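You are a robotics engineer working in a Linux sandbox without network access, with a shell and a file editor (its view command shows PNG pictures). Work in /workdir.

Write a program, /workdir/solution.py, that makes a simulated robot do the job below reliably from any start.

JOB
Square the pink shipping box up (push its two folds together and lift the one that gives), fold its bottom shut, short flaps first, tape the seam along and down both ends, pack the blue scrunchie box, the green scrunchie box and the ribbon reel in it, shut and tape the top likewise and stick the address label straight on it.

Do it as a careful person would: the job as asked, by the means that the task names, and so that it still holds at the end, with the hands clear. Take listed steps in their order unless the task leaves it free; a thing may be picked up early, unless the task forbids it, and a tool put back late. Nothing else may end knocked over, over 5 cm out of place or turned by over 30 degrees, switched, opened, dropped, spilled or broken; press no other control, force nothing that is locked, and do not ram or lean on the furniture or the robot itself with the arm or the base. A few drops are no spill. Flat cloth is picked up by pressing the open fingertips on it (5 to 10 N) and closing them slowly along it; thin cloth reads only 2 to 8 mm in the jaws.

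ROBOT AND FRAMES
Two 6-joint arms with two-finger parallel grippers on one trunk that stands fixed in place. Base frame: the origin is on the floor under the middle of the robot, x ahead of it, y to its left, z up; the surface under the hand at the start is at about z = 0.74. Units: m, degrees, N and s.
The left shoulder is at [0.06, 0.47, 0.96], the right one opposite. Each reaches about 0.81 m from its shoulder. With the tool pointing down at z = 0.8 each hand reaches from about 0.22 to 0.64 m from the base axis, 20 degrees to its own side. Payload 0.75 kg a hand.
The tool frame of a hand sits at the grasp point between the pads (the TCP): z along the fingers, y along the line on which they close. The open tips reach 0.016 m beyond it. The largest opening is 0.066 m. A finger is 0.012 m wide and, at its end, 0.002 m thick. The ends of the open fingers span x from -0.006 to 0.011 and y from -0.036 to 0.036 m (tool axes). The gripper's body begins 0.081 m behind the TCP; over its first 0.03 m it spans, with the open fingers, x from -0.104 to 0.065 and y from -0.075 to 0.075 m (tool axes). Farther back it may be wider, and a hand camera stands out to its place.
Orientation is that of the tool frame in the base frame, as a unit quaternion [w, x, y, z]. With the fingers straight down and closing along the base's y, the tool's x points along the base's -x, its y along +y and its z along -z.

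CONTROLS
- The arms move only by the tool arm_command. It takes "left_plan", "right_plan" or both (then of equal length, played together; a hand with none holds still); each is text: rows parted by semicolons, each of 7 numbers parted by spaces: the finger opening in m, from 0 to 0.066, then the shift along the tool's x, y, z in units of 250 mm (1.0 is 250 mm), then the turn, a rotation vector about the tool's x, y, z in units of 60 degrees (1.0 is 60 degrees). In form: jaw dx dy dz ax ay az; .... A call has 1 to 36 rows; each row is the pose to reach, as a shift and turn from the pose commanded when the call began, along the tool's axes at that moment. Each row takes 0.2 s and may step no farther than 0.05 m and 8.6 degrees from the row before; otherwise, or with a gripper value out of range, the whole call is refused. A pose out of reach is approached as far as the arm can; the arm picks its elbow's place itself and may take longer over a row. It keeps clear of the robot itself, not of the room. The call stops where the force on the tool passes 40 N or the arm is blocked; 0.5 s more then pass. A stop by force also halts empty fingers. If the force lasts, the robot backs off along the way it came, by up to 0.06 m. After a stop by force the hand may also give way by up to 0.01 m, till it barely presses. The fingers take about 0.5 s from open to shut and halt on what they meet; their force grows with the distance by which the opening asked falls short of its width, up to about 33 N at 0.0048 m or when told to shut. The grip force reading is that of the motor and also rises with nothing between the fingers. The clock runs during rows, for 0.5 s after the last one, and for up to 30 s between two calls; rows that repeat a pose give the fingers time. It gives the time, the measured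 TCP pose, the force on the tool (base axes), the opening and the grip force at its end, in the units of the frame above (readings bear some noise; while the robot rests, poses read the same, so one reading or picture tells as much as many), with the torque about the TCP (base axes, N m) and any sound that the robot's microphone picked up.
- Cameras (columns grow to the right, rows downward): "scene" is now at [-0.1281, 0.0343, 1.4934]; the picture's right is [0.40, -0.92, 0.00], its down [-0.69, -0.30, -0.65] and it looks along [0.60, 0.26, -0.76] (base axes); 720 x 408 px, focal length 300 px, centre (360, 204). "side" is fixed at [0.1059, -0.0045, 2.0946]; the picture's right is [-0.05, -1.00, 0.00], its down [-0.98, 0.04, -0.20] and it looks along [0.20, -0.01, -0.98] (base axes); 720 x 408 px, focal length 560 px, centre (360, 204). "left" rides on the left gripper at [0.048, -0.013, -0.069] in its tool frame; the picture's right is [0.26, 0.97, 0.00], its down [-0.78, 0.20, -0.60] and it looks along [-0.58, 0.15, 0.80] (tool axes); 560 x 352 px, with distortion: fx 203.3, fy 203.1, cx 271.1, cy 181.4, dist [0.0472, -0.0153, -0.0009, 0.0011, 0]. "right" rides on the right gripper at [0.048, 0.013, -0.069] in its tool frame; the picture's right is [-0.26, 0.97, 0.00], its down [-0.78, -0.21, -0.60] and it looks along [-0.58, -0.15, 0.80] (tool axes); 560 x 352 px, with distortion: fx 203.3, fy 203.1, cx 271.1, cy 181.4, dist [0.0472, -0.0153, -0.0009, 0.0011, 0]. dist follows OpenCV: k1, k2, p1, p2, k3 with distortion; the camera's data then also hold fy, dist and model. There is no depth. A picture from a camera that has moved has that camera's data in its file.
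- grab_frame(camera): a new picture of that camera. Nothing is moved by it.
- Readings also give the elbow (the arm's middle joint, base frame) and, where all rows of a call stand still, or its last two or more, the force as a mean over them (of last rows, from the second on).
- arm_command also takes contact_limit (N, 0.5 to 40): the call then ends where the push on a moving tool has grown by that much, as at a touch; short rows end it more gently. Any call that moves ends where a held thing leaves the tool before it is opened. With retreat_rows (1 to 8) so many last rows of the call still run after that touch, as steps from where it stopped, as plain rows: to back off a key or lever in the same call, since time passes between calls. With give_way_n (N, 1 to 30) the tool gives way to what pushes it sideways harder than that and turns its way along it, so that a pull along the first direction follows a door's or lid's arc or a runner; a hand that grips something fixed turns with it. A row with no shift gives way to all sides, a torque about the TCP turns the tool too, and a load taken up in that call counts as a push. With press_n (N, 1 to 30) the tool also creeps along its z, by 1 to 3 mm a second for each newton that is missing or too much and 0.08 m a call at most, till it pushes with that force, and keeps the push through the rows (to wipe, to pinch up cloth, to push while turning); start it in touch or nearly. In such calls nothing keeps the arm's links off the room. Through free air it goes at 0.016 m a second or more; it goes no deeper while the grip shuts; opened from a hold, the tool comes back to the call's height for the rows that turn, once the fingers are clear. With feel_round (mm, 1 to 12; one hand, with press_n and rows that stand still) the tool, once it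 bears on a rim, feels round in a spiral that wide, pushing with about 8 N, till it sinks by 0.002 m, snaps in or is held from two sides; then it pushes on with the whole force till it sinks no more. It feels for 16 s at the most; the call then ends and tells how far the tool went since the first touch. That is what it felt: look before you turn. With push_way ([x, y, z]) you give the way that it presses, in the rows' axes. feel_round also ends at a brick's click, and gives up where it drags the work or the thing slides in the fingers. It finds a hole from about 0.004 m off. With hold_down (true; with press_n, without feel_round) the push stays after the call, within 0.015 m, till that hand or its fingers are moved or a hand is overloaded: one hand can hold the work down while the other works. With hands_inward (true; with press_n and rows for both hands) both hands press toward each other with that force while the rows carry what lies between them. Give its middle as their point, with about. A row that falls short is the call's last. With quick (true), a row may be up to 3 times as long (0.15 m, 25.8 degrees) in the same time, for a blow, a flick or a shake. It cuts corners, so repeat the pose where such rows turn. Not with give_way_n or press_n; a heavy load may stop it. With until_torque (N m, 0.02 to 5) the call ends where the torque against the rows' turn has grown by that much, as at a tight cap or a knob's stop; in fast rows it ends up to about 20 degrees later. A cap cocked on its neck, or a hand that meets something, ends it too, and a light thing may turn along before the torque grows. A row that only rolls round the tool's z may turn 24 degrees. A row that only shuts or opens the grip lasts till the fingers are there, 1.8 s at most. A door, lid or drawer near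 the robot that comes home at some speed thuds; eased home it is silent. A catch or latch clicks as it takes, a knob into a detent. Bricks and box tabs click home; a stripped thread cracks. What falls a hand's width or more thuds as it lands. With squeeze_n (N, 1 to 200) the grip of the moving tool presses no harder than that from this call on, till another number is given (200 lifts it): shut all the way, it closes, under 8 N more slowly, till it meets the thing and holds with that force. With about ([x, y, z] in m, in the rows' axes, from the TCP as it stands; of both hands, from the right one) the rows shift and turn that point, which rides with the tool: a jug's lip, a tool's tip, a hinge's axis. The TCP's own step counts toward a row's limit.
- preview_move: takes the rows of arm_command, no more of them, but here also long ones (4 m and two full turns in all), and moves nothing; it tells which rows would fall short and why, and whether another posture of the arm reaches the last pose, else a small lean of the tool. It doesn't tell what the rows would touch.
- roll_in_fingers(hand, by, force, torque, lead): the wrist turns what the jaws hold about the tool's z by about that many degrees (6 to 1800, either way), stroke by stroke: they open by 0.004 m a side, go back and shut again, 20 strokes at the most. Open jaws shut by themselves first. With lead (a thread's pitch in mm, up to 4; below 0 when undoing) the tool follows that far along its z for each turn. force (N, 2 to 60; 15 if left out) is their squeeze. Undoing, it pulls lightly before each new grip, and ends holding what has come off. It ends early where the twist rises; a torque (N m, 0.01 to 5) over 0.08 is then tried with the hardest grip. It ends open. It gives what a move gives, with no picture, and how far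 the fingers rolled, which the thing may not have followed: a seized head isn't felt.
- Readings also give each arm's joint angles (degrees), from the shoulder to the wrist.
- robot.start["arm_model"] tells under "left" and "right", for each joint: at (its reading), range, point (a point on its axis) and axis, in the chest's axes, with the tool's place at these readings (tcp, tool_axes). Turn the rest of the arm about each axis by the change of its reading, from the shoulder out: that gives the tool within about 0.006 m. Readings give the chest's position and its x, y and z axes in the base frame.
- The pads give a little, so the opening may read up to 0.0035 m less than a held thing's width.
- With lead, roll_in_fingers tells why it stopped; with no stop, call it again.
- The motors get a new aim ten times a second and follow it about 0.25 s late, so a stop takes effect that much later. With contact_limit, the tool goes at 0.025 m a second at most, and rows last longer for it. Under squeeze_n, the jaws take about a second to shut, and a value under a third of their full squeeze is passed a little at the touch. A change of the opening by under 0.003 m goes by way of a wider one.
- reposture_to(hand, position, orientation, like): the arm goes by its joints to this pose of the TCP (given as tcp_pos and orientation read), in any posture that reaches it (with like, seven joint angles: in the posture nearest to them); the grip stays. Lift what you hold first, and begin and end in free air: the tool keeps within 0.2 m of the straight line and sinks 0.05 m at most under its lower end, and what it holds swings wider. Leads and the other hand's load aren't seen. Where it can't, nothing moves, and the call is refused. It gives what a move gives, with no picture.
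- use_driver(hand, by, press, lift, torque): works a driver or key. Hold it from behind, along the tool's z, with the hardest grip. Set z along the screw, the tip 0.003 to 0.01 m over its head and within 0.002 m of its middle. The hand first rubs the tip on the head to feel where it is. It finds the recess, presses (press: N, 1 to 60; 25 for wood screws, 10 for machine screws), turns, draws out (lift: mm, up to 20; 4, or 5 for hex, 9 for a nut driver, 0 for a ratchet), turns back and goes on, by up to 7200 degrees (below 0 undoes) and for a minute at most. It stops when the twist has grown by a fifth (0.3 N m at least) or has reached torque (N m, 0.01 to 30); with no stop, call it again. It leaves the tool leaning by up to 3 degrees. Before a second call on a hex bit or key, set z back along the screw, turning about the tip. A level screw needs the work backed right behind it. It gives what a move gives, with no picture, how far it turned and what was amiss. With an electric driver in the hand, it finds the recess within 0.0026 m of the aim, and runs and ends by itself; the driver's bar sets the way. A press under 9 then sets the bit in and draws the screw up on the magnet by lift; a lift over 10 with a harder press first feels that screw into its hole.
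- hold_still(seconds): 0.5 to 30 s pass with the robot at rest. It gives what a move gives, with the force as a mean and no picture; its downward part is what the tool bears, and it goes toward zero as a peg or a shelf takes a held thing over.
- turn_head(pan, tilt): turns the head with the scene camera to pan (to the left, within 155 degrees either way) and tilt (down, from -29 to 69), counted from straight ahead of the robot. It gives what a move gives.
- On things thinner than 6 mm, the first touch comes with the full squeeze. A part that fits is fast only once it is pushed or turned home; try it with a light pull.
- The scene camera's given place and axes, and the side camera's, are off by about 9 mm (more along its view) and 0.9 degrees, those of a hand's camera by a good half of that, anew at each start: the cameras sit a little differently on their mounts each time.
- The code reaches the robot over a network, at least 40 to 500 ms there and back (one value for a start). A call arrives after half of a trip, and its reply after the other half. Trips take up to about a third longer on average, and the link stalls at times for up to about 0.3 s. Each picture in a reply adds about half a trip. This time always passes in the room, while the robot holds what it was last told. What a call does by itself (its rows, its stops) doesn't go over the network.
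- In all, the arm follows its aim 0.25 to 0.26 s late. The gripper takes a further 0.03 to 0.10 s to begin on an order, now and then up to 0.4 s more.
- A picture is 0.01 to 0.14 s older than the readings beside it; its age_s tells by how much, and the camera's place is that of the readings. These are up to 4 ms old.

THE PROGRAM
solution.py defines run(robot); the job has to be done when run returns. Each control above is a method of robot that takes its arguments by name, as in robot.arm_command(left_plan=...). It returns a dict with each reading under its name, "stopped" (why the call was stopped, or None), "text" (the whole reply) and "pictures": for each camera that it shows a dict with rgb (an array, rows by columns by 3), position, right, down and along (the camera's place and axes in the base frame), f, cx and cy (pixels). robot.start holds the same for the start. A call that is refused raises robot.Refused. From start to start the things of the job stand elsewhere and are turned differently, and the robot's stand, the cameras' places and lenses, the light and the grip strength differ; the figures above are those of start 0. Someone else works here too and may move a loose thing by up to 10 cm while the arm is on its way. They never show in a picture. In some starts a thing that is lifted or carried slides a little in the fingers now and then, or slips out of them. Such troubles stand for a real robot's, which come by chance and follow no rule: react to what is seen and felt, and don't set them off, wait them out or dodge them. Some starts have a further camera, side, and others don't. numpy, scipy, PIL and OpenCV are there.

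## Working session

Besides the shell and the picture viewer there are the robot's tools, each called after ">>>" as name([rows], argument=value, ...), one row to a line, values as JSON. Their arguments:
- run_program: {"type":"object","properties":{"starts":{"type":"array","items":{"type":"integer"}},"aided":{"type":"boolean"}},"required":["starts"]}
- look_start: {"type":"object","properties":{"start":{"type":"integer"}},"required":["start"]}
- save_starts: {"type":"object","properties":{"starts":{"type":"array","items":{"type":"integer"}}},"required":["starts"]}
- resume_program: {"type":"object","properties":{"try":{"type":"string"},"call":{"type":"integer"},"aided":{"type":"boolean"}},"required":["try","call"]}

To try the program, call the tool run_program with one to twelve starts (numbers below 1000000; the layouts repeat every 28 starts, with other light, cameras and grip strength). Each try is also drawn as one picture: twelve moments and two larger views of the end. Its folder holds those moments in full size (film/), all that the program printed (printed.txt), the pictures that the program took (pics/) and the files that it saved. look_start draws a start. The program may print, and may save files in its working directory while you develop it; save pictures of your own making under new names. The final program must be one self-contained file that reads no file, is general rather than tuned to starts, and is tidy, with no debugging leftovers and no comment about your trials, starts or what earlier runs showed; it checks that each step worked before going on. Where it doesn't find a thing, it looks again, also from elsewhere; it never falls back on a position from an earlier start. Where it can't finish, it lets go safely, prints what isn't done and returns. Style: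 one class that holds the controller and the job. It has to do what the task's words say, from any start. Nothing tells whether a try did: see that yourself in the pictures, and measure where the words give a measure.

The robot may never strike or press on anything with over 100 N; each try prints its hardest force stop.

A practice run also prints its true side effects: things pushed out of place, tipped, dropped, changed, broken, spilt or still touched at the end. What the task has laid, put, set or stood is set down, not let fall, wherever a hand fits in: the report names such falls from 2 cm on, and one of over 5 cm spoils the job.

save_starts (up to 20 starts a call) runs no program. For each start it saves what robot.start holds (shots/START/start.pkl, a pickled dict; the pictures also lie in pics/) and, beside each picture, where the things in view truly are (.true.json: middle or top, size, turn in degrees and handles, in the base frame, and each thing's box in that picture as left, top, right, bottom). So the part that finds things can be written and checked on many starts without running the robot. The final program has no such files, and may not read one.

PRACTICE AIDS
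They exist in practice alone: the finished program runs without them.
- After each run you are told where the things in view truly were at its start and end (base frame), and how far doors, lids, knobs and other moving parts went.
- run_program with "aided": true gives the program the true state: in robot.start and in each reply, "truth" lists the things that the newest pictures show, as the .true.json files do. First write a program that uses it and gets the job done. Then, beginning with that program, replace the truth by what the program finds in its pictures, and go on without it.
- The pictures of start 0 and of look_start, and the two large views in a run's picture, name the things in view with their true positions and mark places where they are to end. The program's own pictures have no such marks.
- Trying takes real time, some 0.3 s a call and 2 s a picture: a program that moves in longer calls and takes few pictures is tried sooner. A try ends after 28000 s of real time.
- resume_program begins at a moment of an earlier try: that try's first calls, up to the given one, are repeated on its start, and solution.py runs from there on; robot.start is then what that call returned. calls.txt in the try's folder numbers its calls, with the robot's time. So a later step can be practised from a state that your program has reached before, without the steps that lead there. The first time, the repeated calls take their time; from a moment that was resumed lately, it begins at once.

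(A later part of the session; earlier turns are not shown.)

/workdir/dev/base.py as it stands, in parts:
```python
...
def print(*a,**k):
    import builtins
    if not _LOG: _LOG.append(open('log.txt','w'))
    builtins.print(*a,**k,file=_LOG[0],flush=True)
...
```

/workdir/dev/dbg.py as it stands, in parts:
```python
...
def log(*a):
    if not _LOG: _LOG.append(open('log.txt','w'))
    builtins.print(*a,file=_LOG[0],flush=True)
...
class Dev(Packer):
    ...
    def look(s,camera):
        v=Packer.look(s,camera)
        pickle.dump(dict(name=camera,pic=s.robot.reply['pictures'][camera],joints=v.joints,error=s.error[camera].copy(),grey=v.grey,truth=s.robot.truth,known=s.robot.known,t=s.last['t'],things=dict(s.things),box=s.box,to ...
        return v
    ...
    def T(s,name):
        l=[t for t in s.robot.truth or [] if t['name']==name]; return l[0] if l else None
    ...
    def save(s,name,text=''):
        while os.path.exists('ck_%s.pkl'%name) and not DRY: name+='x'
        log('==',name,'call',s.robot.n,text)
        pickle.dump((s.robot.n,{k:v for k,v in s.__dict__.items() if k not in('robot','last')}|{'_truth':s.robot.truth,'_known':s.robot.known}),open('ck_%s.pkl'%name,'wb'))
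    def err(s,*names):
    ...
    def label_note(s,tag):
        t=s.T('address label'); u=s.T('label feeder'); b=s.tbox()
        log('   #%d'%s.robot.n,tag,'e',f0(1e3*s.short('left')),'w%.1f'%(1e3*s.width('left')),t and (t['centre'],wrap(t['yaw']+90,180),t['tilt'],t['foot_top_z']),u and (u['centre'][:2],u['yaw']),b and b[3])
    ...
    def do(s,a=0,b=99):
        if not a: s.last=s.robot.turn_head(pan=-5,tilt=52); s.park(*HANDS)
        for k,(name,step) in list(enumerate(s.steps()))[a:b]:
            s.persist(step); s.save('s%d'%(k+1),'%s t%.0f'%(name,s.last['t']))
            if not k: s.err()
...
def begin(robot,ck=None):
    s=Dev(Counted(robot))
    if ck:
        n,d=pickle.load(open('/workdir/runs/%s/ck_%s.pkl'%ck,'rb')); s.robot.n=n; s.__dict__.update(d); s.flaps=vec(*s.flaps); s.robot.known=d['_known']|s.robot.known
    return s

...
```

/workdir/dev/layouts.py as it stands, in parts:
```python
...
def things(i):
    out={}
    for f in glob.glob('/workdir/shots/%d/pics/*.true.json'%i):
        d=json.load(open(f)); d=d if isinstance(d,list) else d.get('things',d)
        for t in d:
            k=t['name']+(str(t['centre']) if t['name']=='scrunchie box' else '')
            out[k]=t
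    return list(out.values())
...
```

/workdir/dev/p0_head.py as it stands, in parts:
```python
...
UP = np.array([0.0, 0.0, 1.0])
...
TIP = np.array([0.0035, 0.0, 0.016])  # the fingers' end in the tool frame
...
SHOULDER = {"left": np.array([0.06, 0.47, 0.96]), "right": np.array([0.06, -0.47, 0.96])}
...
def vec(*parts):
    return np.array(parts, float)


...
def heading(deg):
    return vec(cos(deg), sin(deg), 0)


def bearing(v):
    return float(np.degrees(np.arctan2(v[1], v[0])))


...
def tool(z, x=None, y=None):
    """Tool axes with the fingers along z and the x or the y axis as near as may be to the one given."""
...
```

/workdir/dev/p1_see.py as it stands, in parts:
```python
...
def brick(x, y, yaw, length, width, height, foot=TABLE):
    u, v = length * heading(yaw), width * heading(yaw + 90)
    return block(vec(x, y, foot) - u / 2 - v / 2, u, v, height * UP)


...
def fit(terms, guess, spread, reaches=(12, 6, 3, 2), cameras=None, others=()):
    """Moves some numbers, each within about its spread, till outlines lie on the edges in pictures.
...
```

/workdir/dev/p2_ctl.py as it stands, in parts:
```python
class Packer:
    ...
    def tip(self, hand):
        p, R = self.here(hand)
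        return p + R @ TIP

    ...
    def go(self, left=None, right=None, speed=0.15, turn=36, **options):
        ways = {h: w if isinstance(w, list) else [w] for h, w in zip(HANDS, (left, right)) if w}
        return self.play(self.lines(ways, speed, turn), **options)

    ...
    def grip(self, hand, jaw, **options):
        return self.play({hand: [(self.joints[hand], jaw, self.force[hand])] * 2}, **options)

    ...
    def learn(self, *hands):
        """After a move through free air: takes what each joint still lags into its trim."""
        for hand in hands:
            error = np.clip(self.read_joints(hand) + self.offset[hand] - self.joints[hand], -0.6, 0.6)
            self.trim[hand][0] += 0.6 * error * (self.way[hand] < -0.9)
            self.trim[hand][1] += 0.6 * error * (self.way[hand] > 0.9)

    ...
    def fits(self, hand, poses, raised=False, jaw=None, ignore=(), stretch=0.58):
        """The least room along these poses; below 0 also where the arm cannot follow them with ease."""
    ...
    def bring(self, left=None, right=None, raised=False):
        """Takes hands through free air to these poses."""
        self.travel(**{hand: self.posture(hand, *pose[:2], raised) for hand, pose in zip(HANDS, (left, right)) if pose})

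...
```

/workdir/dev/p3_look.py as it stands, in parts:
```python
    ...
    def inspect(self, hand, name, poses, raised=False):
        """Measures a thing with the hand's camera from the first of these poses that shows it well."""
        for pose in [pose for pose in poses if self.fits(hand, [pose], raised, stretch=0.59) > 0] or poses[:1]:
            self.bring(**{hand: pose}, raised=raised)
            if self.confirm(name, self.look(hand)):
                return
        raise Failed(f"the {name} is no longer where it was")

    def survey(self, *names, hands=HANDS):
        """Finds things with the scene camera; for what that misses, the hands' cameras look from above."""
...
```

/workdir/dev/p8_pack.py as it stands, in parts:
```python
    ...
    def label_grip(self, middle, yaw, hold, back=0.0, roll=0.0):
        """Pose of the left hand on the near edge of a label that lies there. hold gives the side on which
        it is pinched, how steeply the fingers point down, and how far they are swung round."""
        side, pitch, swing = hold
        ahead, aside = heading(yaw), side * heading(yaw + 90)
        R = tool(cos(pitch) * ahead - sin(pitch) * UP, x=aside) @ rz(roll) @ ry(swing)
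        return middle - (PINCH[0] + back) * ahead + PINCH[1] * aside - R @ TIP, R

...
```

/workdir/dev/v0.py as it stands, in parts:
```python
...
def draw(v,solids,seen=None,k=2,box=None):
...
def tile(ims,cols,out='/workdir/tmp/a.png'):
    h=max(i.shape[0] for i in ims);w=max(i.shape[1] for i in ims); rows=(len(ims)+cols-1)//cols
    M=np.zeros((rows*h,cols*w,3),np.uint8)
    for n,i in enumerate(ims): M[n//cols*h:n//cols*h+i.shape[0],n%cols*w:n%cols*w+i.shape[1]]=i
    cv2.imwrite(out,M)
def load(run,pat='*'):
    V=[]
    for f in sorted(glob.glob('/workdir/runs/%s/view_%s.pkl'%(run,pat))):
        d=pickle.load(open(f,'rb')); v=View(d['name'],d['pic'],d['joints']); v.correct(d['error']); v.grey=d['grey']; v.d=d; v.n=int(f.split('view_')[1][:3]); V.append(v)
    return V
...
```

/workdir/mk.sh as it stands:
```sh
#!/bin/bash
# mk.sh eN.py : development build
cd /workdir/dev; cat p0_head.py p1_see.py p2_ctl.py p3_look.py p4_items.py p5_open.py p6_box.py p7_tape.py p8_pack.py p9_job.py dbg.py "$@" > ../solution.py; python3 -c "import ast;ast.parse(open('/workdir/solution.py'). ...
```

View /workdir/tmp/a.png

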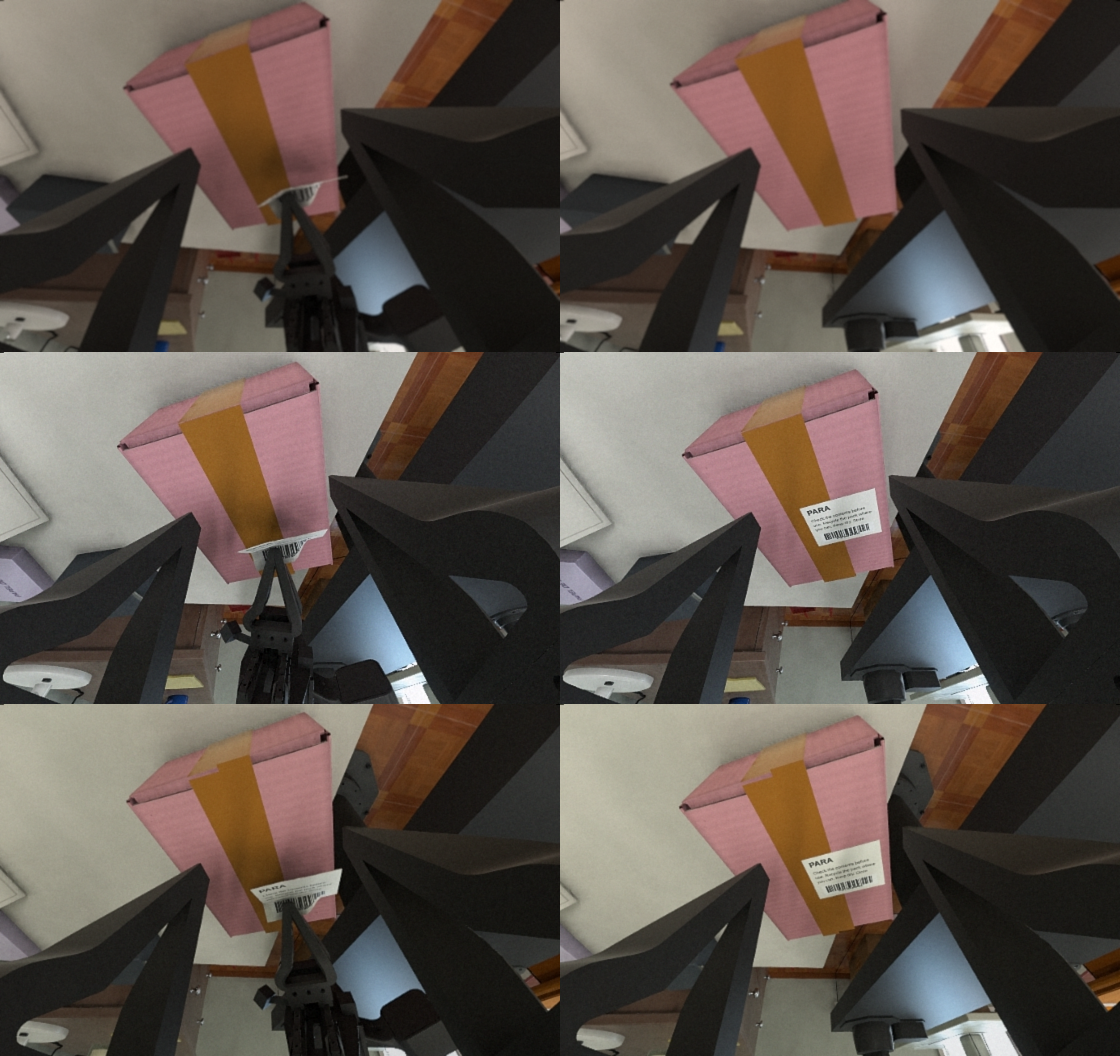

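```bash
cd /workdir/dev; cat > e53.py <<'EOF'
def prep(s):
    s.survey("label"); seen=s.things["label"]; s.jaw["left"]=0.02
    ways = heading(seen[2]), heading(bearing(seen[:2] - SHOULDER["left"][:2]))
    s.inspect("left", "label", [(vec(*seen[:2], 0.9) - back * way, tool(0.2 * way - UP, x=-way)) for back in (0.085, 0.12) for way in ways])
    s.err("label")
    middle, yaw = vec(*s.things["label"][:2], 0.8155), s.things["label"][2]
    def room(hold):
        way = [s.label_grip(middle, yaw, hold, back, roll) for back, roll in ((0.035, 0), (0, 0), (0, 20), (0, -20))]
        return min(s.fits("left", way, ignore=["label"], stretch=0.59), 0.01)
    hold = max(((side, pitch, swing) for swing in (0, 15, -15, 30, -30) for pitch in (15, 25) for side in (1, -1)), key=room)
    log('hold',hold,room(hold)); s.hold=hold
    s.bring(left=s.label_grip(middle + 0.03 * UP, yaw, hold, 0.05))
    s.go(left=[s.label_grip(middle, yaw, hold, 0.035)], speed=0.08); s.learn("left"); s.look('left'); s.save('p')
def free(s):
    t=s.T('address label'); u=s.T('label feeder')
    return t and (t['tilt']>2 or t['foot_top_z'][0]>0.8165)
def trial(s,back=0,dz=0,rolls=(12,),pitch=None,aside=0,lookat=False):
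    middle, yaw = vec(*s.things["label"][:2], 0.8155+dz)+aside*heading(s.things["label"][2]+90), s.things["label"][2]; hold=s.hold if pitch is None else (s.hold[0],pitch,s.hold[2])
    g=lambda up=0,roll=0,b=0: s.label_grip(middle+up*UP,yaw,hold,back+b,roll)
    s.go(left=[g(b=0.03)],speed=0.05); s.go(left=[g()],speed=0.05)
    if lookat: s.look('left')
    s.grip('left',0); s.label_note('TRIAL back %g dz %g as %g p %s shut'%(back,dz,aside,hold[1]))
    if lookat: s.look('left')
    for r in (0,*rolls):
        if r: s.go(left=[g(roll=r),g()],speed=0.04,turn=15)
        level=s.tip('left')[2]; s.go(left=[g(0.007)],speed=0.04); d=s.tip('left')[2]-level
        if free(s) or d>0.003: s.label_note('FREE after %d lifted %.1f'%(r,1e3*d)); return True
        s.go(left=[g()],speed=0.04)
    s.go(left=[(None,None,0.02)]*3+[g(b=0.03)],speed=0.05)
def main(robot):
    s=begin(robot); s.do(0,1); prep(s)
    trial(s,lookat=True) or trial(s,-0.003,lookat=True) or trial(s,-0.006,lookat=True)
EOF
../mk.sh e53.py
```

```text
(no output)
```

>>> run_program(starts=[211,223,215,198], aided=true)

```text
start 211: the program ran to its end; ended at 121 s after 55 calls; force stops 0; side effects: order label is still touched; picture: runs/090_start211/film.png
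truly, at the start (base frame, m): pink shipping box middle [0.486, -0.214, 0.742], turned -89.0 degrees; scrunchie box middle [0.42, 0.028, 0.757], turned -144.0 degrees; pink shipping box inside top [0.444, -0.215, 0.818], turned -89.0 degrees; scrunchie box middle [0.37, 0.162, 0.757], turned 27.0 degrees; ribbon reel middle [0.556, -0.024, 0.753], turned -27.0 degrees; address label middle [0.53, 0.12, 0.816], turned -78.0 degrees; pink shipping box back wall middle [0.489, -0.364, 0.751], turned to 178.0 degrees (shut 90.0, open 0.0); pink shipping box back bottom flap middle [0.403, -0.366, 0.751], turned to 0.0 degrees (shut 90.0, open 0.0); pink shipping box back top flap middle [0.575, -0.363, 0.751], turned to 0.0 degrees (shut 90.0, open 0.0); red tape gun middle [0.469, -0.538, 0.769], turned 8.0 degrees; pink shipping box front bottom flap middle [0.4, -0.216, 0.742], turned to 0.0 degrees (shut 90.0, open 0.0); pink shipping box left wall middle [0.486, -0.184, 0.748], turned to 2.0 degrees (shut 90.0, open 0.0); pink shipping box front top flap middle [0.573, -0.213, 0.742], turned to 0.0 degrees (shut 90.0, open 0.0); pink shipping box left bottom flap middle [0.404, -0.186, 0.748], turned to 0.0 degrees (shut 90.0, open 0.0); pink shipping box left top flap middle [0.568, -0.183, 0.748], turned to 0.0 degrees (shut 90.0, open 0.0); label feeder middle [0.582, 0.13, 0.777], turned -78.0 degrees
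truly, at the end (base frame, m): scrunchie box middle [0.42, 0.028, 0.757], turned -144.0 degrees; pink shipping box inside top [0.444, -0.215, 0.818], turned -89.0 degrees; scrunchie box middle [0.37, 0.162, 0.757], turned 27.0 degrees; ribbon reel middle [0.556, -0.024, 0.753], turned -27.0 degrees; address label middle [0.531, 0.121, 0.823], turned -78.0 degrees; label feeder middle [0.582, 0.13, 0.777], turned -78.0 degrees; pink shipping box left wall middle [0.486, -0.184, 0.748], turned to 2.0 degrees (shut 90.0, open 0.0); pink shipping box left top flap middle [0.568, -0.183, 0.748], turned to 0.0 degrees (shut 90.0, open 0.0); pink shipping box left bottom flap middle [0.404, -0.186, 0.748], turned to 0.0 degrees (shut 90.0, open 0.0); pink shipping box front top flap middle [0.573, -0.213, 0.742], turned to 0.0 degrees (shut 90.0, open 0.0); pink shipping box back bottom flap middle [0.403, -0.366, 0.751], turned to 0.0 degrees (shut 90.0, open 0.0); pink shipping box front bottom flap middle [0.4, -0.216, 0.742], turned to 0.0 degrees (shut 90.0, open 0.0); tissue paper pack middle [0.857, 0.117, 0.754], turned -94.0 degrees; yellow rag middle [0.593, 0.508, 0.863], its own corners [[0.504, 0.58, 0.863], [0.522, 0.423, 0.863], [0.678, 0.438, 0.866], [0.661, 0.594, 0.863]], 100% lying open; pink shipping box back wall middle [0.489, -0.364, 0.751], turned to 178.0 degrees (shut 90.0, open 0.0); red tape gun middle [0.469, -0.538, 0.769], turned 8.0 degrees
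truly, parts that move: pink shipping box back wall turns from 90 (shut) to 0 (open) degrees: 178 at the start, 178 to 178 on the way, 178 at the end; pink shipping box back bottom flap turns from 90 (shut) to 0 (open) degrees: 0 at the start, 0 to 0 on the way, 0 at the end; pink shipping box back top flap turns from 90 (shut) to 0 (open) degrees: 0 at the start, 0 to 0 on the way, 0 at the end; pink shipping box front bottom flap turns from 90 (shut) to 0 (open) degrees: 0 at the start, 0 to 0 on the way, 0 at the end; pink shipping box left wall turns from 90 (shut) to 0 (open) degrees: 2 at the start, 2 to 2 on the way, 2 at the end; pink shipping box front top flap turns from 90 (shut) to 0 (open) degrees: 0 at the start, 0 to 0 on the way, 0 at the end; pink shipping box left bottom flap turns from 90 (shut) to 0 (open) degrees: 0 at the start, 0 to 0 on the way, 0 at the end; pink shipping box left top flap turns from 90 (shut) to 0 (open) degrees: 0 at the start, 0 to 0 on the way, 0 at the end

start 223: the program ran to its end; ended at 116 s after 55 calls; force stops 0; side effects: order label is still touched; picture: runs/090_start223/film.png
truly, at the start (base frame, m): pink shipping box middle [0.448, -0.246, 0.742], turned -94.0 degrees; scrunchie box middle [0.343, 0.133, 0.757], turned -89.0 degrees; pink shipping box inside top [0.406, -0.243, 0.818], turned -94.0 degrees; scrunchie box middle [0.441, -0.047, 0.757], turned 168.0 degrees; ribbon reel middle [0.466, 0.077, 0.753], turned 93.0 degrees; address label middle [0.58, 0.032, 0.816], turned -90.0 degrees; pink shipping box left bottom flap middle [0.367, -0.21, 0.748], turned to 0.0 degrees (shut 90.0, open 0.0); pink shipping box front bottom flap middle [0.362, -0.24, 0.742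], turned to 0.0 degrees (shut 90.0, open 0.0); pink shipping box left wall middle [0.45, -0.215, 0.748], turned to 2.0 degrees (shut 90.0, open 0.0); pink shipping box back bottom flap middle [0.352, -0.39, 0.751], turned to 0.0 degrees (shut 90.0, open 0.0); pink shipping box back wall middle [0.438, -0.395, 0.751], turned to 178.0 degrees (shut 90.0, open 0.0); pink shipping box left top flap middle [0.532, -0.221, 0.748], turned to 0.0 degrees (shut 90.0, open 0.0); pink shipping box front top flap middle [0.534, -0.251, 0.742], turned to 0.0 degrees (shut 90.0, open 0.0); pink shipping box back top flap middle [0.524, -0.401, 0.751], turned to 0.0 degrees (shut 90.0, open 0.0); label feeder middle [0.633, 0.032, 0.777], turned -90.0 degrees; red tape gun middle [0.441, -0.619, 0.769], turned 10.0 degrees
truly, at the end (base frame, m): scrunchie box middle [0.343, 0.133, 0.757], turned -89.0 degrees; pink shipping box inside top [0.406, -0.243, 0.818], turned -94.0 degrees; scrunchie box middle [0.441, -0.047, 0.757], turned 168.0 degrees; ribbon reel middle [0.466, 0.077, 0.753], turned 93.0 degrees; address label middle [0.574, 0.034, 0.826], turned -90.0 degrees; label feeder middle [0.632, 0.032, 0.777], turned -91.0 degrees; tissue paper pack middle [0.807, 0.067, 0.754], turned -94.0 degrees; pink shipping box left top flap middle [0.532, -0.221, 0.748], turned to 0.0 degrees (shut 90.0, open 0.0); pink shipping box left wall middle [0.45, -0.215, 0.748], turned to 2.0 degrees (shut 90.0, open 0.0); pink shipping box front top flap middle [0.534, -0.251, 0.742], turned to 0.0 degrees (shut 90.0, open 0.0); pink shipping box left bottom flap middle [0.367, -0.21, 0.748], turned to 0.0 degrees (shut 90.0, open 0.0); desk lamp switch middle [0.773, 0.283, 0.882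], slid to -0.0 (shut 0.0, open 0.002); pink shipping box back bottom flap middle [0.352, -0.39, 0.751], turned to 0.0 degrees (shut 90.0, open 0.0); pink shipping box front bottom flap middle [0.362, -0.24, 0.742], turned to 0.0 degrees (shut 90.0, open 0.0); pink shipping box back wall middle [0.438, -0.395, 0.751], turned to 178.0 degrees (shut 90.0, open 0.0); desk lamp middle [0.701, 0.33, 1.088], turned -90.0 degrees
truly, parts that move: pink shipping box left bottom flap turns from 90 (shut) to 0 (open) degrees: 0 at the start, 0 to 0 on the way, 0 at the end; pink shipping box front bottom flap turns from 90 (shut) to 0 (open) degrees: 0 at the start, 0 to 0 on the way, 0 at the end; pink shipping box left wall turns from 90 (shut) to 0 (open) degrees: 2 at the start, 2 to 2 on the way, 2 at the end; pink shipping box back bottom flap turns from 90 (shut) to 0 (open) degrees: 0 at the start, 0 to 0 on the way, 0 at the end; pink shipping box back wall turns from 90 (shut) to 0 (open) degrees: 178 at the start, 178 to 178 on the way, 178 at the end; pink shipping box left top flap turns from 90 (shut) to 0 (open) degrees: 0 at the start, 0 to 0 on the way, 0 at the end; pink shipping box front top flap turns from 90 (shut) to 0 (open) degrees: 0 at the start, 0 to 0 on the way, 0 at the end; pink shipping box back top flap turns from 90 (shut) to 0 (open) degrees: 0 at the start, 0 to 0 on the way, 0 at the end

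start 215: the program ran to its end; ended at 117 s after 55 calls; force stops 0; side effects: order label is still touched; picture: runs/090_start215/film.png
truly, at the start (base frame, m): pink shipping box middle [0.36, -0.148, 0.742], turned -97.0 degrees; scrunchie box middle [0.392, 0.038, 0.757], turned -133.0 degrees; pink shipping box inside top [0.318, -0.143, 0.818], turned -97.0 degrees; scrunchie box middle [0.253, 0.071, 0.757], turned 71.0 degrees; ribbon reel middle [0.502, 0.051, 0.753], turned 166.0 degrees; address label middle [0.401, 0.175, 0.816], turned -71.0 degrees; pink shipping box back wall middle [0.341, -0.297, 0.751], turned to 178.0 degrees (shut 90.0, open 0.0); pink shipping box left wall middle [0.364, -0.119, 0.748], turned to 2.0 degrees (shut 90.0, open 0.0); pink shipping box front top flap middle [0.446, -0.16, 0.742], turned to 0.0 degrees (shut 90.0, open 0.0); pink shipping box left top flap middle [0.446, -0.129, 0.748], turned to 0.0 degrees (shut 90.0, open 0.0); pink shipping box back top flap middle [0.426, -0.308, 0.751], turned to 0.0 degrees (shut 90.0, open 0.0); pink shipping box front bottom flap middle [0.274, -0.137, 0.742], turned to 0.0 degrees (shut 90.0, open 0.0); pink shipping box left bottom flap middle [0.282, -0.108, 0.748], turned to 0.0 degrees (shut 90.0, open 0.0); pink shipping box back bottom flap middle [0.255, -0.286, 0.751], turned to 0.0 degrees (shut 90.0, open 0.0); label feeder middle [0.451, 0.193, 0.777], turned -71.0 degrees; shipping box leaflet middle [0.666, -0.182, 0.873], turned -86.0 degrees
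truly, at the end (base frame, m): scrunchie box middle [0.392, 0.038, 0.757], turned -133.0 degrees; pink shipping box inside top [0.318, -0.143, 0.818], turned -97.0 degrees; scrunchie box middle [0.253, 0.071, 0.757], turned 71.0 degrees; ribbon reel middle [0.502, 0.051, 0.753], turned 166.0 degrees; address label middle [0.402, 0.174, 0.823], turned -71.0 degrees; label feeder middle [0.451, 0.193, 0.777], turned -71.0 degrees; pink shipping box left wall middle [0.364, -0.119, 0.748], turned to 2.0 degrees (shut 90.0, open 0.0); pink shipping box left bottom flap middle [0.282, -0.108, 0.748], turned to 0.0 degrees (shut 90.0, open 0.0); pink shipping box left top flap middle [0.446, -0.129, 0.748], turned to 0.0 degrees (shut 90.0, open 0.0); pink shipping box front bottom flap middle [0.274, -0.137, 0.742], turned to 0.0 degrees (shut 90.0, open 0.0); tissue paper pack middle [0.707, 0.167, 0.754], turned -94.0 degrees; pink shipping box front top flap middle [0.446, -0.16, 0.742], turned to 0.0 degrees (shut 90.0, open 0.0); pink shipping box back bottom flap middle [0.255, -0.286, 0.751], turned to 0.0 degrees (shut 90.0, open 0.0); pink shipping box back wall middle [0.341, -0.297, 0.751], turned to 178.0 degrees (shut 90.0, open 0.0); red tape gun middle [0.403, -0.513, 0.769], turned 7.0 degrees; desk lamp switch middle [0.673, 0.383, 0.882], slid to -0.0 (shut 0.0, open 0.002)
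truly, parts that move: pink shipping box back wall turns from 90 (shut) to 0 (open) degrees: 178 at the start, 178 to 178 on the way, 178 at the end; pink shipping box left wall turns from 90 (shut) to 0 (open) degrees: 2 at the start, 2 to 2 on the way, 2 at the end; pink shipping box front top flap turns from 90 (shut) to 0 (open) degrees: 0 at the start, 0 to 0 on the way, 0 at the end; pink shipping box left top flap turns from 90 (shut) to 0 (open) degrees: 0 at the start, 0 to 0 on the way, 0 at the end; pink shipping box back top flap turns from 90 (shut) to 0 (open) degrees: 0 at the start, 0 to 0 on the way, 0 at the end; pink shipping box front bottom flap turns from 90 (shut) to 0 (open) degrees: 0 at the start, 0 to 0 on the way, 0 at the end; pink shipping box left bottom flap turns from 90 (shut) to 0 (open) degrees: 0 at the start, 0 to 0 on the way, 0 at the end; pink shipping box back bottom flap turns from 90 (shut) to 0 (open) degrees: 0 at the start, 0 to 0 on the way, 0 at the end

start 198: the program ran to its end; ended at 104 s after 53 calls; force stops 0; side effects: order label is still touched; picture: runs/090_start198/film.png
truly, at the start (base frame, m): pink shipping box middle [0.406, -0.26, 0.742], turned -112.0 degrees; scrunchie box middle [0.311, 0.069, 0.757], turned 95.0 degrees; pink shipping box inside top [0.367, -0.244, 0.818], turned -112.0 degrees; scrunchie box middle [0.482, -0.093, 0.757], turned 5.0 degrees; ribbon reel middle [0.419, 0.077, 0.753], turned 59.0 degrees; address label middle [0.508, 0.072, 0.816], turned -115.0 degrees; pink shipping box left wall middle [0.417, -0.232, 0.748], turned to 2.0 degrees (shut 90.0, open 0.0); pink shipping box left top flap middle [0.493, -0.263, 0.748], turned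 to 0.0 degrees (shut 90.0, open 0.0); pink shipping box front top flap middle [0.486, -0.292, 0.742], turned to 0.0 degrees (shut 90.0, open 0.0); pink shipping box back wall middle [0.349, -0.399, 0.751], turned to 178.0 degrees (shut 90.0, open 0.0); pink shipping box back top flap middle [0.429, -0.431, 0.751], turned to 0.0 degrees (shut 90.0, open 0.0); pink shipping box left bottom flap middle [0.341, -0.201, 0.748], turned to 0.0 degrees (shut 90.0, open 0.0); pink shipping box front bottom flap middle [0.326, -0.227, 0.742], turned to 0.0 degrees (shut 90.0, open 0.0); pink shipping box back bottom flap middle [0.269, -0.366, 0.751], turned to 0.0 degrees (shut 90.0, open 0.0); label feeder middle [0.556, 0.05, 0.777], turned -115.0 degrees; red tape gun middle [0.426, -0.597, 0.769], turned 11.0 degrees
truly, at the end (base frame, m): scrunchie box middle [0.311, 0.069, 0.757], turned 95.0 degrees; pink shipping box inside top [0.367, -0.244, 0.818], turned -112.0 degrees; scrunchie box middle [0.482, -0.093, 0.757], turned 5.0 degrees; ribbon reel middle [0.419, 0.077, 0.753], turned 59.0 degrees; address label middle [0.509, 0.071, 0.827], turned -115.0 degrees; label feeder middle [0.556, 0.05, 0.777], turned -115.0 degrees; pink shipping box left bottom flap middle [0.341, -0.201, 0.748], turned to 0.0 degrees (shut 90.0, open 0.0); tissue paper pack middle [0.807, 0.067, 0.754], turned -94.0 degrees; pink shipping box back bottom flap middle [0.269, -0.366, 0.751], turned to 0.0 degrees (shut 90.0, open 0.0); pink shipping box left wall middle [0.417, -0.232, 0.748], turned to 2.0 degrees (shut 90.0, open 0.0); pink shipping box back wall middle [0.349, -0.399, 0.751], turned to 178.0 degrees (shut 90.0, open 0.0); pink shipping box left top flap middle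 [0.493, -0.263, 0.748], turned to 0.0 degrees (shut 90.0, open 0.0); pink shipping box front bottom flap middle [0.326, -0.227, 0.742], turned to 0.0 degrees (shut 90.0, open 0.0); pink shipping box back top flap middle [0.429, -0.431, 0.751], turned to 0.0 degrees (shut 90.0, open 0.0); yellow rag middle [0.544, 0.458, 0.863], its own corners [[0.454, 0.53, 0.863], [0.472, 0.373, 0.863], [0.628, 0.388, 0.866], [0.611, 0.544, 0.863]], 100% lying open; desk lamp middle [0.701, 0.33, 1.088], turned -90.0 degrees
truly, parts that move: pink shipping box left wall turns from 90 (shut) to 0 (open) degrees: 2 at the start, 2 to 2 on the way, 2 at the end; pink shipping box left top flap turns from 90 (shut) to 0 (open) degrees: 0 at the start, 0 to 0 on the way, 0 at the end; pink shipping box front top flap turns from 90 (shut) to 0 (open) degrees: 0 at the start, 0 to 0 on the way, 0 at the end; pink shipping box back wall turns from 90 (shut) to 0 (open) degrees: 178 at the start, 178 to 178 on the way, 178 at the end; pink shipping box back top flap turns from 90 (shut) to 0 (open) degrees: 0 at the start, 0 to 0 on the way, 0 at the end; pink shipping box left bottom flap turns from 90 (shut) to 0 (open) degrees: 0 at the start, 0 to 0 on the way, 0 at the end; pink shipping box front bottom flap turns from 90 (shut) to 0 (open) degrees: 0 at the start, 0 to 0 on the way, 0 at the end; pink shipping box back bottom flap turns from 90 (shut) to 0 (open) degrees: 0 at the start, 0 to 0 on the way, 0 at the end
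```

```bash
cd /workdir/runs; for d in 090*; do echo $d; sed -n '/ERR label/,$p' $d/log.txt | cut -c1-170; done
```

```text
090_start198
   ERR label [-7 3] 0.3
hold (1, 15, 0) 0.01
== p call 44 
   #48 TRIAL back 0 dz 0 as 0 p 15 shut e [-2 -1 -0] w0.3 ([0.508, 0.072, 0.818], -25.0, 0, [0.815, 0.821]) ([0.556, 0.05], -115.0) None
   #53 FREE after 12 lifted 10.1 e [-1 -1 3] w0.3 ([0.509, 0.071, 0.826], -25.0, 9, [0.821, 0.832]) ([0.556, 0.05], -115.0) None
090_start211
   ERR label [3 2] 0.2
hold (1, 25, 0) 0.01
== p call 46 
   #50 TRIAL back 0 dz 0 as 0 p 25 shut e [1 -1 4] w0.3 ([0.531, 0.12, 0.82], 12.0, 0, [0.815, 0.824]) ([0.582, 0.13], -78.0) None
   #55 FREE after 12 lifted 3.3 e [1 1 1] w0.3 ([0.531, 0.121, 0.823], 12.0, 4, [0.817, 0.828]) ([0.582, 0.13], -78.0) None
090_start215
   ERR label [-1 4] 1.0
hold (1, 25, 0) 0.01
== p call 46 
   #50 TRIAL back 0 dz 0 as 0 p 25 shut e [-0 1 3] w0.2 ([0.402, 0.175, 0.82], 19.0, 0, [0.815, 0.824]) ([0.451, 0.193], -71.0) None
   #55 FREE after 12 lifted 5.0 e [-0 -0 1] w0.2 ([0.402, 0.174, 0.823], 19.0, 11, [0.816, 0.83]) ([0.451, 0.193], -71.0) None
090_start223
   ERR label [1 -6] -0.5
hold (1, 25, 0) 0.01
== p call 46 
   #50 TRIAL back 0 dz 0 as 0 p 25 shut e [2 2 2] w0.2 ([0.58, 0.032, 0.82], 0.0, 0, [0.815, 0.824]) ([0.633, 0.032], -90.0) None
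   #55 FREE after 12 lifted 2.2 e [-0 3 -3] w0.2 ([0.574, 0.034, 0.826], 0.0, 38, [0.807, 0.845]) ([0.632, 0.032], -91.0) None
```

```bash
cd /workdir/dev; sed '/^def main/,$d' e53.py > e54.py; cat > e55.py <<'EOF'
def main(robot):
    s=begin(robot,('090_start211','p')); R=(12,-12,12,-12)
    trial(s,aside=-0.009,rolls=R) or trial(s,aside=0.009,rolls=R) or trial(s,back=0.007,rolls=R) or trial(s,dz=-0.004,rolls=R) or trial(s,rolls=R)
EOF
../mk.sh e54.py e55.py
```

```text
(no output)
```

>>> resume_program(try="090_start211", call=46, aided=true)

```text
start 211: the program ran to its end; ended at 145 s after 25 calls; force stops 0; side effects: order label is still touched; picture: runs/091_start211/film.png
truly, at the start (base frame, m): pink shipping box middle [0.486, -0.214, 0.742], turned -89.0 degrees; scrunchie box middle [0.42, 0.028, 0.757], turned -144.0 degrees; pink shipping box inside top [0.444, -0.215, 0.818], turned -89.0 degrees; scrunchie box middle [0.37, 0.162, 0.757], turned 27.0 degrees; ribbon reel middle [0.556, -0.024, 0.753], turned -27.0 degrees; address label middle [0.53, 0.12, 0.816], turned -78.0 degrees; pink shipping box back wall middle [0.489, -0.364, 0.751], turned to 178.0 degrees (shut 90.0, open 0.0); pink shipping box back bottom flap middle [0.403, -0.366, 0.751], turned to 0.0 degrees (shut 90.0, open 0.0); pink shipping box back top flap middle [0.575, -0.363, 0.751], turned to 0.0 degrees (shut 90.0, open 0.0); red tape gun middle [0.469, -0.538, 0.769], turned 8.0 degrees; pink shipping box front bottom flap middle [0.4, -0.216, 0.742], turned to 0.0 degrees (shut 90.0, open 0.0); pink shipping box left wall middle [0.486, -0.184, 0.748], turned to 2.0 degrees (shut 90.0, open 0.0); pink shipping box front top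 flap middle [0.573, -0.213, 0.742], turned to 0.0 degrees (shut 90.0, open 0.0); pink shipping box left bottom flap middle [0.404, -0.186, 0.748], turned to 0.0 degrees (shut 90.0, open 0.0); pink shipping box left top flap middle [0.568, -0.183, 0.748], turned to 0.0 degrees (shut 90.0, open 0.0); label feeder middle [0.582, 0.13, 0.777], turned -78.0 degrees
truly, at the end (base frame, m): scrunchie box middle [0.42, 0.028, 0.757], turned -144.0 degrees; pink shipping box inside top [0.444, -0.215, 0.818], turned -89.0 degrees; scrunchie box middle [0.37, 0.162, 0.757], turned 27.0 degrees; ribbon reel middle [0.556, -0.024, 0.753], turned -27.0 degrees; address label middle [0.531, 0.122, 0.822], turned -76.0 degrees; label feeder middle [0.581, 0.131, 0.777], turned -79.0 degrees; pink shipping box left wall middle [0.486, -0.184, 0.748], turned to 2.0 degrees (shut 90.0, open 0.0); pink shipping box left top flap middle [0.568, -0.183, 0.748], turned to 0.0 degrees (shut 90.0, open 0.0); pink shipping box left bottom flap middle [0.404, -0.186, 0.748], turned to 0.0 degrees (shut 90.0, open 0.0); pink shipping box back bottom flap middle [0.403, -0.366, 0.751], turned to 0.0 degrees (shut 90.0, open 0.0); pink shipping box front top flap middle [0.573, -0.213, 0.742], turned to 0.0 degrees (shut 90.0, open 0.0); tissue paper pack middle [0.857, 0.117, 0.754], turned -94.0 degrees; pink shipping box front bottom flap middle [0.4, -0.216, 0.742], turned to 0.0 degrees (shut 90.0, open 0.0); desk lamp switch middle [0.823, 0.333, 0.882], slid to -0.0 (shut 0.0, open 0.002); yellow rag middle [0.593, 0.508, 0.863], its own corners [[0.504, 0.58, 0.863], [0.522, 0.423, 0.863], [0.678, 0.438, 0.866], [0.661, 0.594, 0.863]], 100% lying open; pink shipping box back wall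 middle [0.489, -0.364, 0.751], turned to 178.0 degrees (shut 90.0, open 0.0)
truly, parts that move: pink shipping box back wall turns from 90 (shut) to 0 (open) degrees: 178 at the start, 178 to 178 on the way, 178 at the end; pink shipping box back bottom flap turns from 90 (shut) to 0 (open) degrees: 0 at the start, 0 to 0 on the way, 0 at the end; pink shipping box back top flap turns from 90 (shut) to 0 (open) degrees: 0 at the start, 0 to 0 on the way, 0 at the end; pink shipping box front bottom flap turns from 90 (shut) to 0 (open) degrees: 0 at the start, 0 to 0 on the way, 0 at the end; pink shipping box left wall turns from 90 (shut) to 0 (open) degrees: 2 at the start, 2 to 2 on the way, 2 at the end; pink shipping box front top flap turns from 90 (shut) to 0 (open) degrees: 0 at the start, 0 to 0 on the way, 0 at the end; pink shipping box left bottom flap turns from 90 (shut) to 0 (open) degrees: 0 at the start, 0 to 0 on the way, 0 at the end; pink shipping box left top flap turns from 90 (shut) to 0 (open) degrees: 0 at the start, 0 to 0 on the way, 0 at the end
```

```bash
cd /workdir/runs; cut -c1-170 $(ls -d 0*|tail -1)/log.txt
```

```text
   #49 TRIAL back 0 dz 0 as -0.009 p 25 shut e [2 -0 4] w0.0 ([0.53, 0.12, 0.82], 12.0, 0, [0.815, 0.824]) ([0.582, 0.13], -78.0) None
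   #67 TRIAL back 0 dz 0 as 0.009 p 25 shut e [1 0 4] w0.0 ([0.53, 0.121, 0.82], 11.0, 0, [0.815, 0.824]) ([0.581, 0.131], -79.0) None
   #71 FREE after 12 lifted 4.0 e [1 -0 1] w0.0 ([0.531, 0.122, 0.821], 13.0, 8, [0.815, 0.828]) ([0.581, 0.131], -79.0) None
```

```bash
cd /workdir/dev; cat > w20.py <<'EOF'
from v0 import *
ims=[]
for run in ('090_start211','090_start223','090_start215','090_start198'):
    V=load(run,'*_left')[-3:]
    for v in V[:2]:
        pl=v.d['things']['label']; p,R=v.d['tools']['left']; tip=p+R@TIP
        x,sd,ag=fit([(v,white,lambda x:[brick(*x[:3],0.06,0.076,0.0003,x[3])])],(*pl,0.8157),(0.006,0.006,2,0.004),(20,12,6,3,2))
        F=np.array([heading(x[2]),heading(x[2]+90),UP])
        print(run,v.n,'d',F@(vec(x[0],x[1],x[3])-vec(*pl[:2],0.8157))*1e3,'yaw %.1f'%(x[2]-pl[2]),'sd',sd*(1e3,1e3,1,1e3),ag,'tip',F@(tip-vec(x[0],x[1],x[3]))*1e3)
        ims.append(draw(v,[brick(*x[:3],0.06,0.076,0.0003,x[3])],k=1))
tile(ims[:4],2)
EOF
python3 w20.py
```

```text
090_start211 46 d [-3.67 -0.71  2.08] yaw 0.2 sd [1.67 0.36 0.91 0.39] [0.78] tip [-44.7   13.32  -2.27]
090_start211 49 d [-2.1  -1.06  2.43] yaw 0.5 sd [0.89 0.25 0.87 0.27] [0.61] tip [-11.88  13.82  -2.24]
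090_start223 46 d [-1.49 -0.75 -0.13] yaw -0.4 sd [2.02 0.73 0.94 0.48] [0.8] tip [-45.71  17.02   1.22]
090_start223 49 d [-1.14 -0.15  0.37] yaw -0.1 sd [0.86 0.43 0.62 0.27] [0.88] tip [-11.74  15.33  -0.09]
090_start215 46 d [-3.29  1.19  0.25] yaw 0.2 sd [1.3  0.38 0.76 0.3 ] [0.86] tip [-45.53   9.55   0.09]
090_start215 49 d [-0.13  0.82  0.14] yaw 0.2 sd [0.75 0.22 0.68 0.22] [0.63] tip [-15.45  12.85  -1.91]
090_start198 44 d [ 0.31  0.32 -2.8 ] yaw 0.6 sd [2.87 1.96 1.36 0.36] [0.85] tip [-49.33  15.26   1.58]
090_start198 47 d [ 0.78  0.06 -2.83] yaw 0.5 sd [1.51 1.08 0.97 0.26] [0.71] tip [-16.9   11.53   1.47]
```

View /workdir/tmp/a.png

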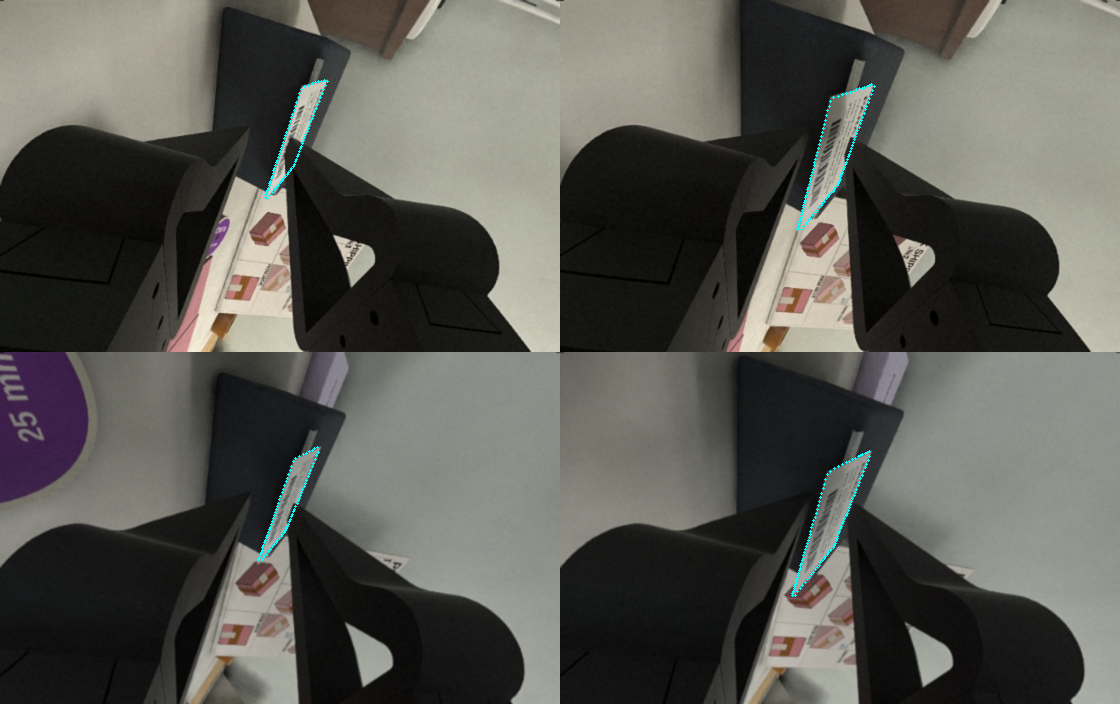

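```bash
cd /workdir/dev; cat > e55.py <<'EOF'
def main(robot):
    s=begin(robot,('089_start211','s12')); R=(12,-12,12); prep(s)
    trial(s,rolls=R,lookat=True) or trial(s,dz=0.004,rolls=R) or trial(s,aside=0.004,dz=0.002,rolls=R) or trial(s,aside=0.009,dz=0.002,rolls=R) or trial(s,back=0.005,dz=0.002,rolls=R) 
EOF
../mk.sh e54.py e55.py
```

```text
(no output)
```

>>> resume_program(try="089_start211", call=301, aided=true)

```text
start 211: the program ran to its end; ended at 850 s after 30 calls; force stops 0; side effects: order label is still touched; picture: runs/092_start211/film.png
truly, at the start (base frame, m): pink shipping box middle [0.486, -0.214, 0.742], turned -89.0 degrees; scrunchie box middle [0.42, 0.028, 0.757], turned -144.0 degrees; pink shipping box inside top [0.444, -0.215, 0.818], turned -89.0 degrees; scrunchie box middle [0.37, 0.162, 0.757], turned 27.0 degrees; ribbon reel middle [0.556, -0.024, 0.753], turned -27.0 degrees; address label middle [0.53, 0.12, 0.816], turned -78.0 degrees; pink shipping box back wall middle [0.489, -0.364, 0.751], turned to 178.0 degrees (shut 90.0, open 0.0); pink shipping box back bottom flap middle [0.403, -0.366, 0.751], turned to 0.0 degrees (shut 90.0, open 0.0); pink shipping box back top flap middle [0.575, -0.363, 0.751], turned to 0.0 degrees (shut 90.0, open 0.0); red tape gun middle [0.469, -0.538, 0.769], turned 8.0 degrees; pink shipping box front bottom flap middle [0.4, -0.216, 0.742], turned to 0.0 degrees (shut 90.0, open 0.0); pink shipping box left wall middle [0.486, -0.184, 0.748], turned to 2.0 degrees (shut 90.0, open 0.0); pink shipping box front top flap middle [0.573, -0.213, 0.742], turned to 0.0 degrees (shut 90.0, open 0.0); pink shipping box left bottom flap middle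 [0.404, -0.186, 0.748], turned to 0.0 degrees (shut 90.0, open 0.0); pink shipping box left top flap middle [0.568, -0.183, 0.748], turned to 0.0 degrees (shut 90.0, open 0.0); label feeder middle [0.582, 0.13, 0.777], turned -78.0 degrees
truly, at the end (base frame, m): pink shipping box middle [0.422, -0.175, 0.79], turned -65.0 degrees; scrunchie box middle [0.38, -0.254, 0.764], turned -161.0 degrees; pink shipping box inside top [0.352, -0.208, 0.748], turned -65.0 degrees; scrunchie box middle [0.347, -0.181, 0.764], turned 25.0 degrees; ribbon reel middle [0.384, -0.207, 0.794], turned -126.0 degrees; address label middle [0.527, 0.124, 0.828], turned -78.0 degrees; label feeder middle [0.581, 0.131, 0.777], turned -79.0 degrees; pink shipping box right top flap middle [0.381, -0.272, 0.834], turned to 90.0 degrees (shut 90.0, open 0.0); pink shipping box left wall middle [0.307, -0.113, 0.79], turned to 88.2 degrees (shut 90.0, open 0.0); pink shipping box back top flap middle [0.319, -0.228, 0.838], turned to 90.1 degrees (shut 90.0, open 0.0); pink shipping box left top flap middle [0.325, -0.147, 0.834], turned to 90.0 degrees (shut 90.0, open 0.0); pink shipping box left bottom flap middle [0.325, -0.147, 0.745], turned to 89.7 degrees (shut 90.0, open 0.0); pink shipping box front top flap middle [0.387, -0.191, 0.838], turned to 90.3 degrees (shut 90.0, open 0.0); pink shipping box right wall middle [0.398, -0.306, 0.79], turned to 88.2 degrees (shut 90.0, open 0.0); pink shipping box back wall middle [0.284, -0.245, 0.79], turned to 91.8 degrees (shut 90.0, open 0.0); pink shipping box front bottom flap middle [0.387, -0.191, 0.742], turned to 90.0 degrees (shut 90.0, open 0.0)
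truly, parts that move: pink shipping box back wall turns from 90 (shut) to 0 (open) degrees: 178 at the start, 45 to 178 on the way, 91.8 at the end; pink shipping box back bottom flap turns from 90 (shut) to 0 (open) degrees: 0 at the start, -11.5 to 90.3 on the way, 90 at the end; pink shipping box back top flap turns from 90 (shut) to 0 (open) degrees: 0 at the start, -2.2 to 90.3 on the way, 90.1 at the end; pink shipping box front bottom flap turns from 90 (shut) to 0 (open) degrees: 0 at the start, -0.4 to 90.3 on the way, 90 at the end; pink shipping box left wall turns from 90 (shut) to 0 (open) degrees: 2 at the start, 2 to 135 on the way, 88.2 at the end; pink shipping box front top flap turns from 90 (shut) to 0 (open) degrees: 0 at the start, -0.4 to 90.3 on the way, 90.3 at the end; pink shipping box left bottom flap turns from 90 (shut) to 0 (open) degrees: 0 at the start, -0.2 to 139.4 on the way, 89.7 at the end; pink shipping box left top flap turns from 90 (shut) to 0 (open) degrees: 0 at the start, -0.5 to 128.8 on the way, 90 at the end
```

```bash
cd /workdir/runs; cut -c1-170 $(ls -d 0*|tail -1)/log.txt
```

```text
   ERR label [3 2] -0.2
hold (1, 15, 0) 0.01
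== p call 307 
   #311 TRIAL back 0 dz 0 as 0 p 15 shut e [1 -1 3] w0.3 ([0.53, 0.12, 0.818], 12.0, 0, [0.815, 0.821]) ([0.582, 0.13], -78.0) None
   #327 TRIAL back 0 dz 0.004 as 0 p 15 shut e [1 -0 -1] w0.3 ([0.53, 0.122, 0.818], 12.0, 0, [0.815, 0.821]) ([0.582, 0.131], -78.0) None
   #331 FREE after 12 lifted 4.3 e [1 1 -1] w0.3 ([0.527, 0.124, 0.827], 12.0, 32, [0.811, 0.844]) ([0.581, 0.131], -79.0) None
```

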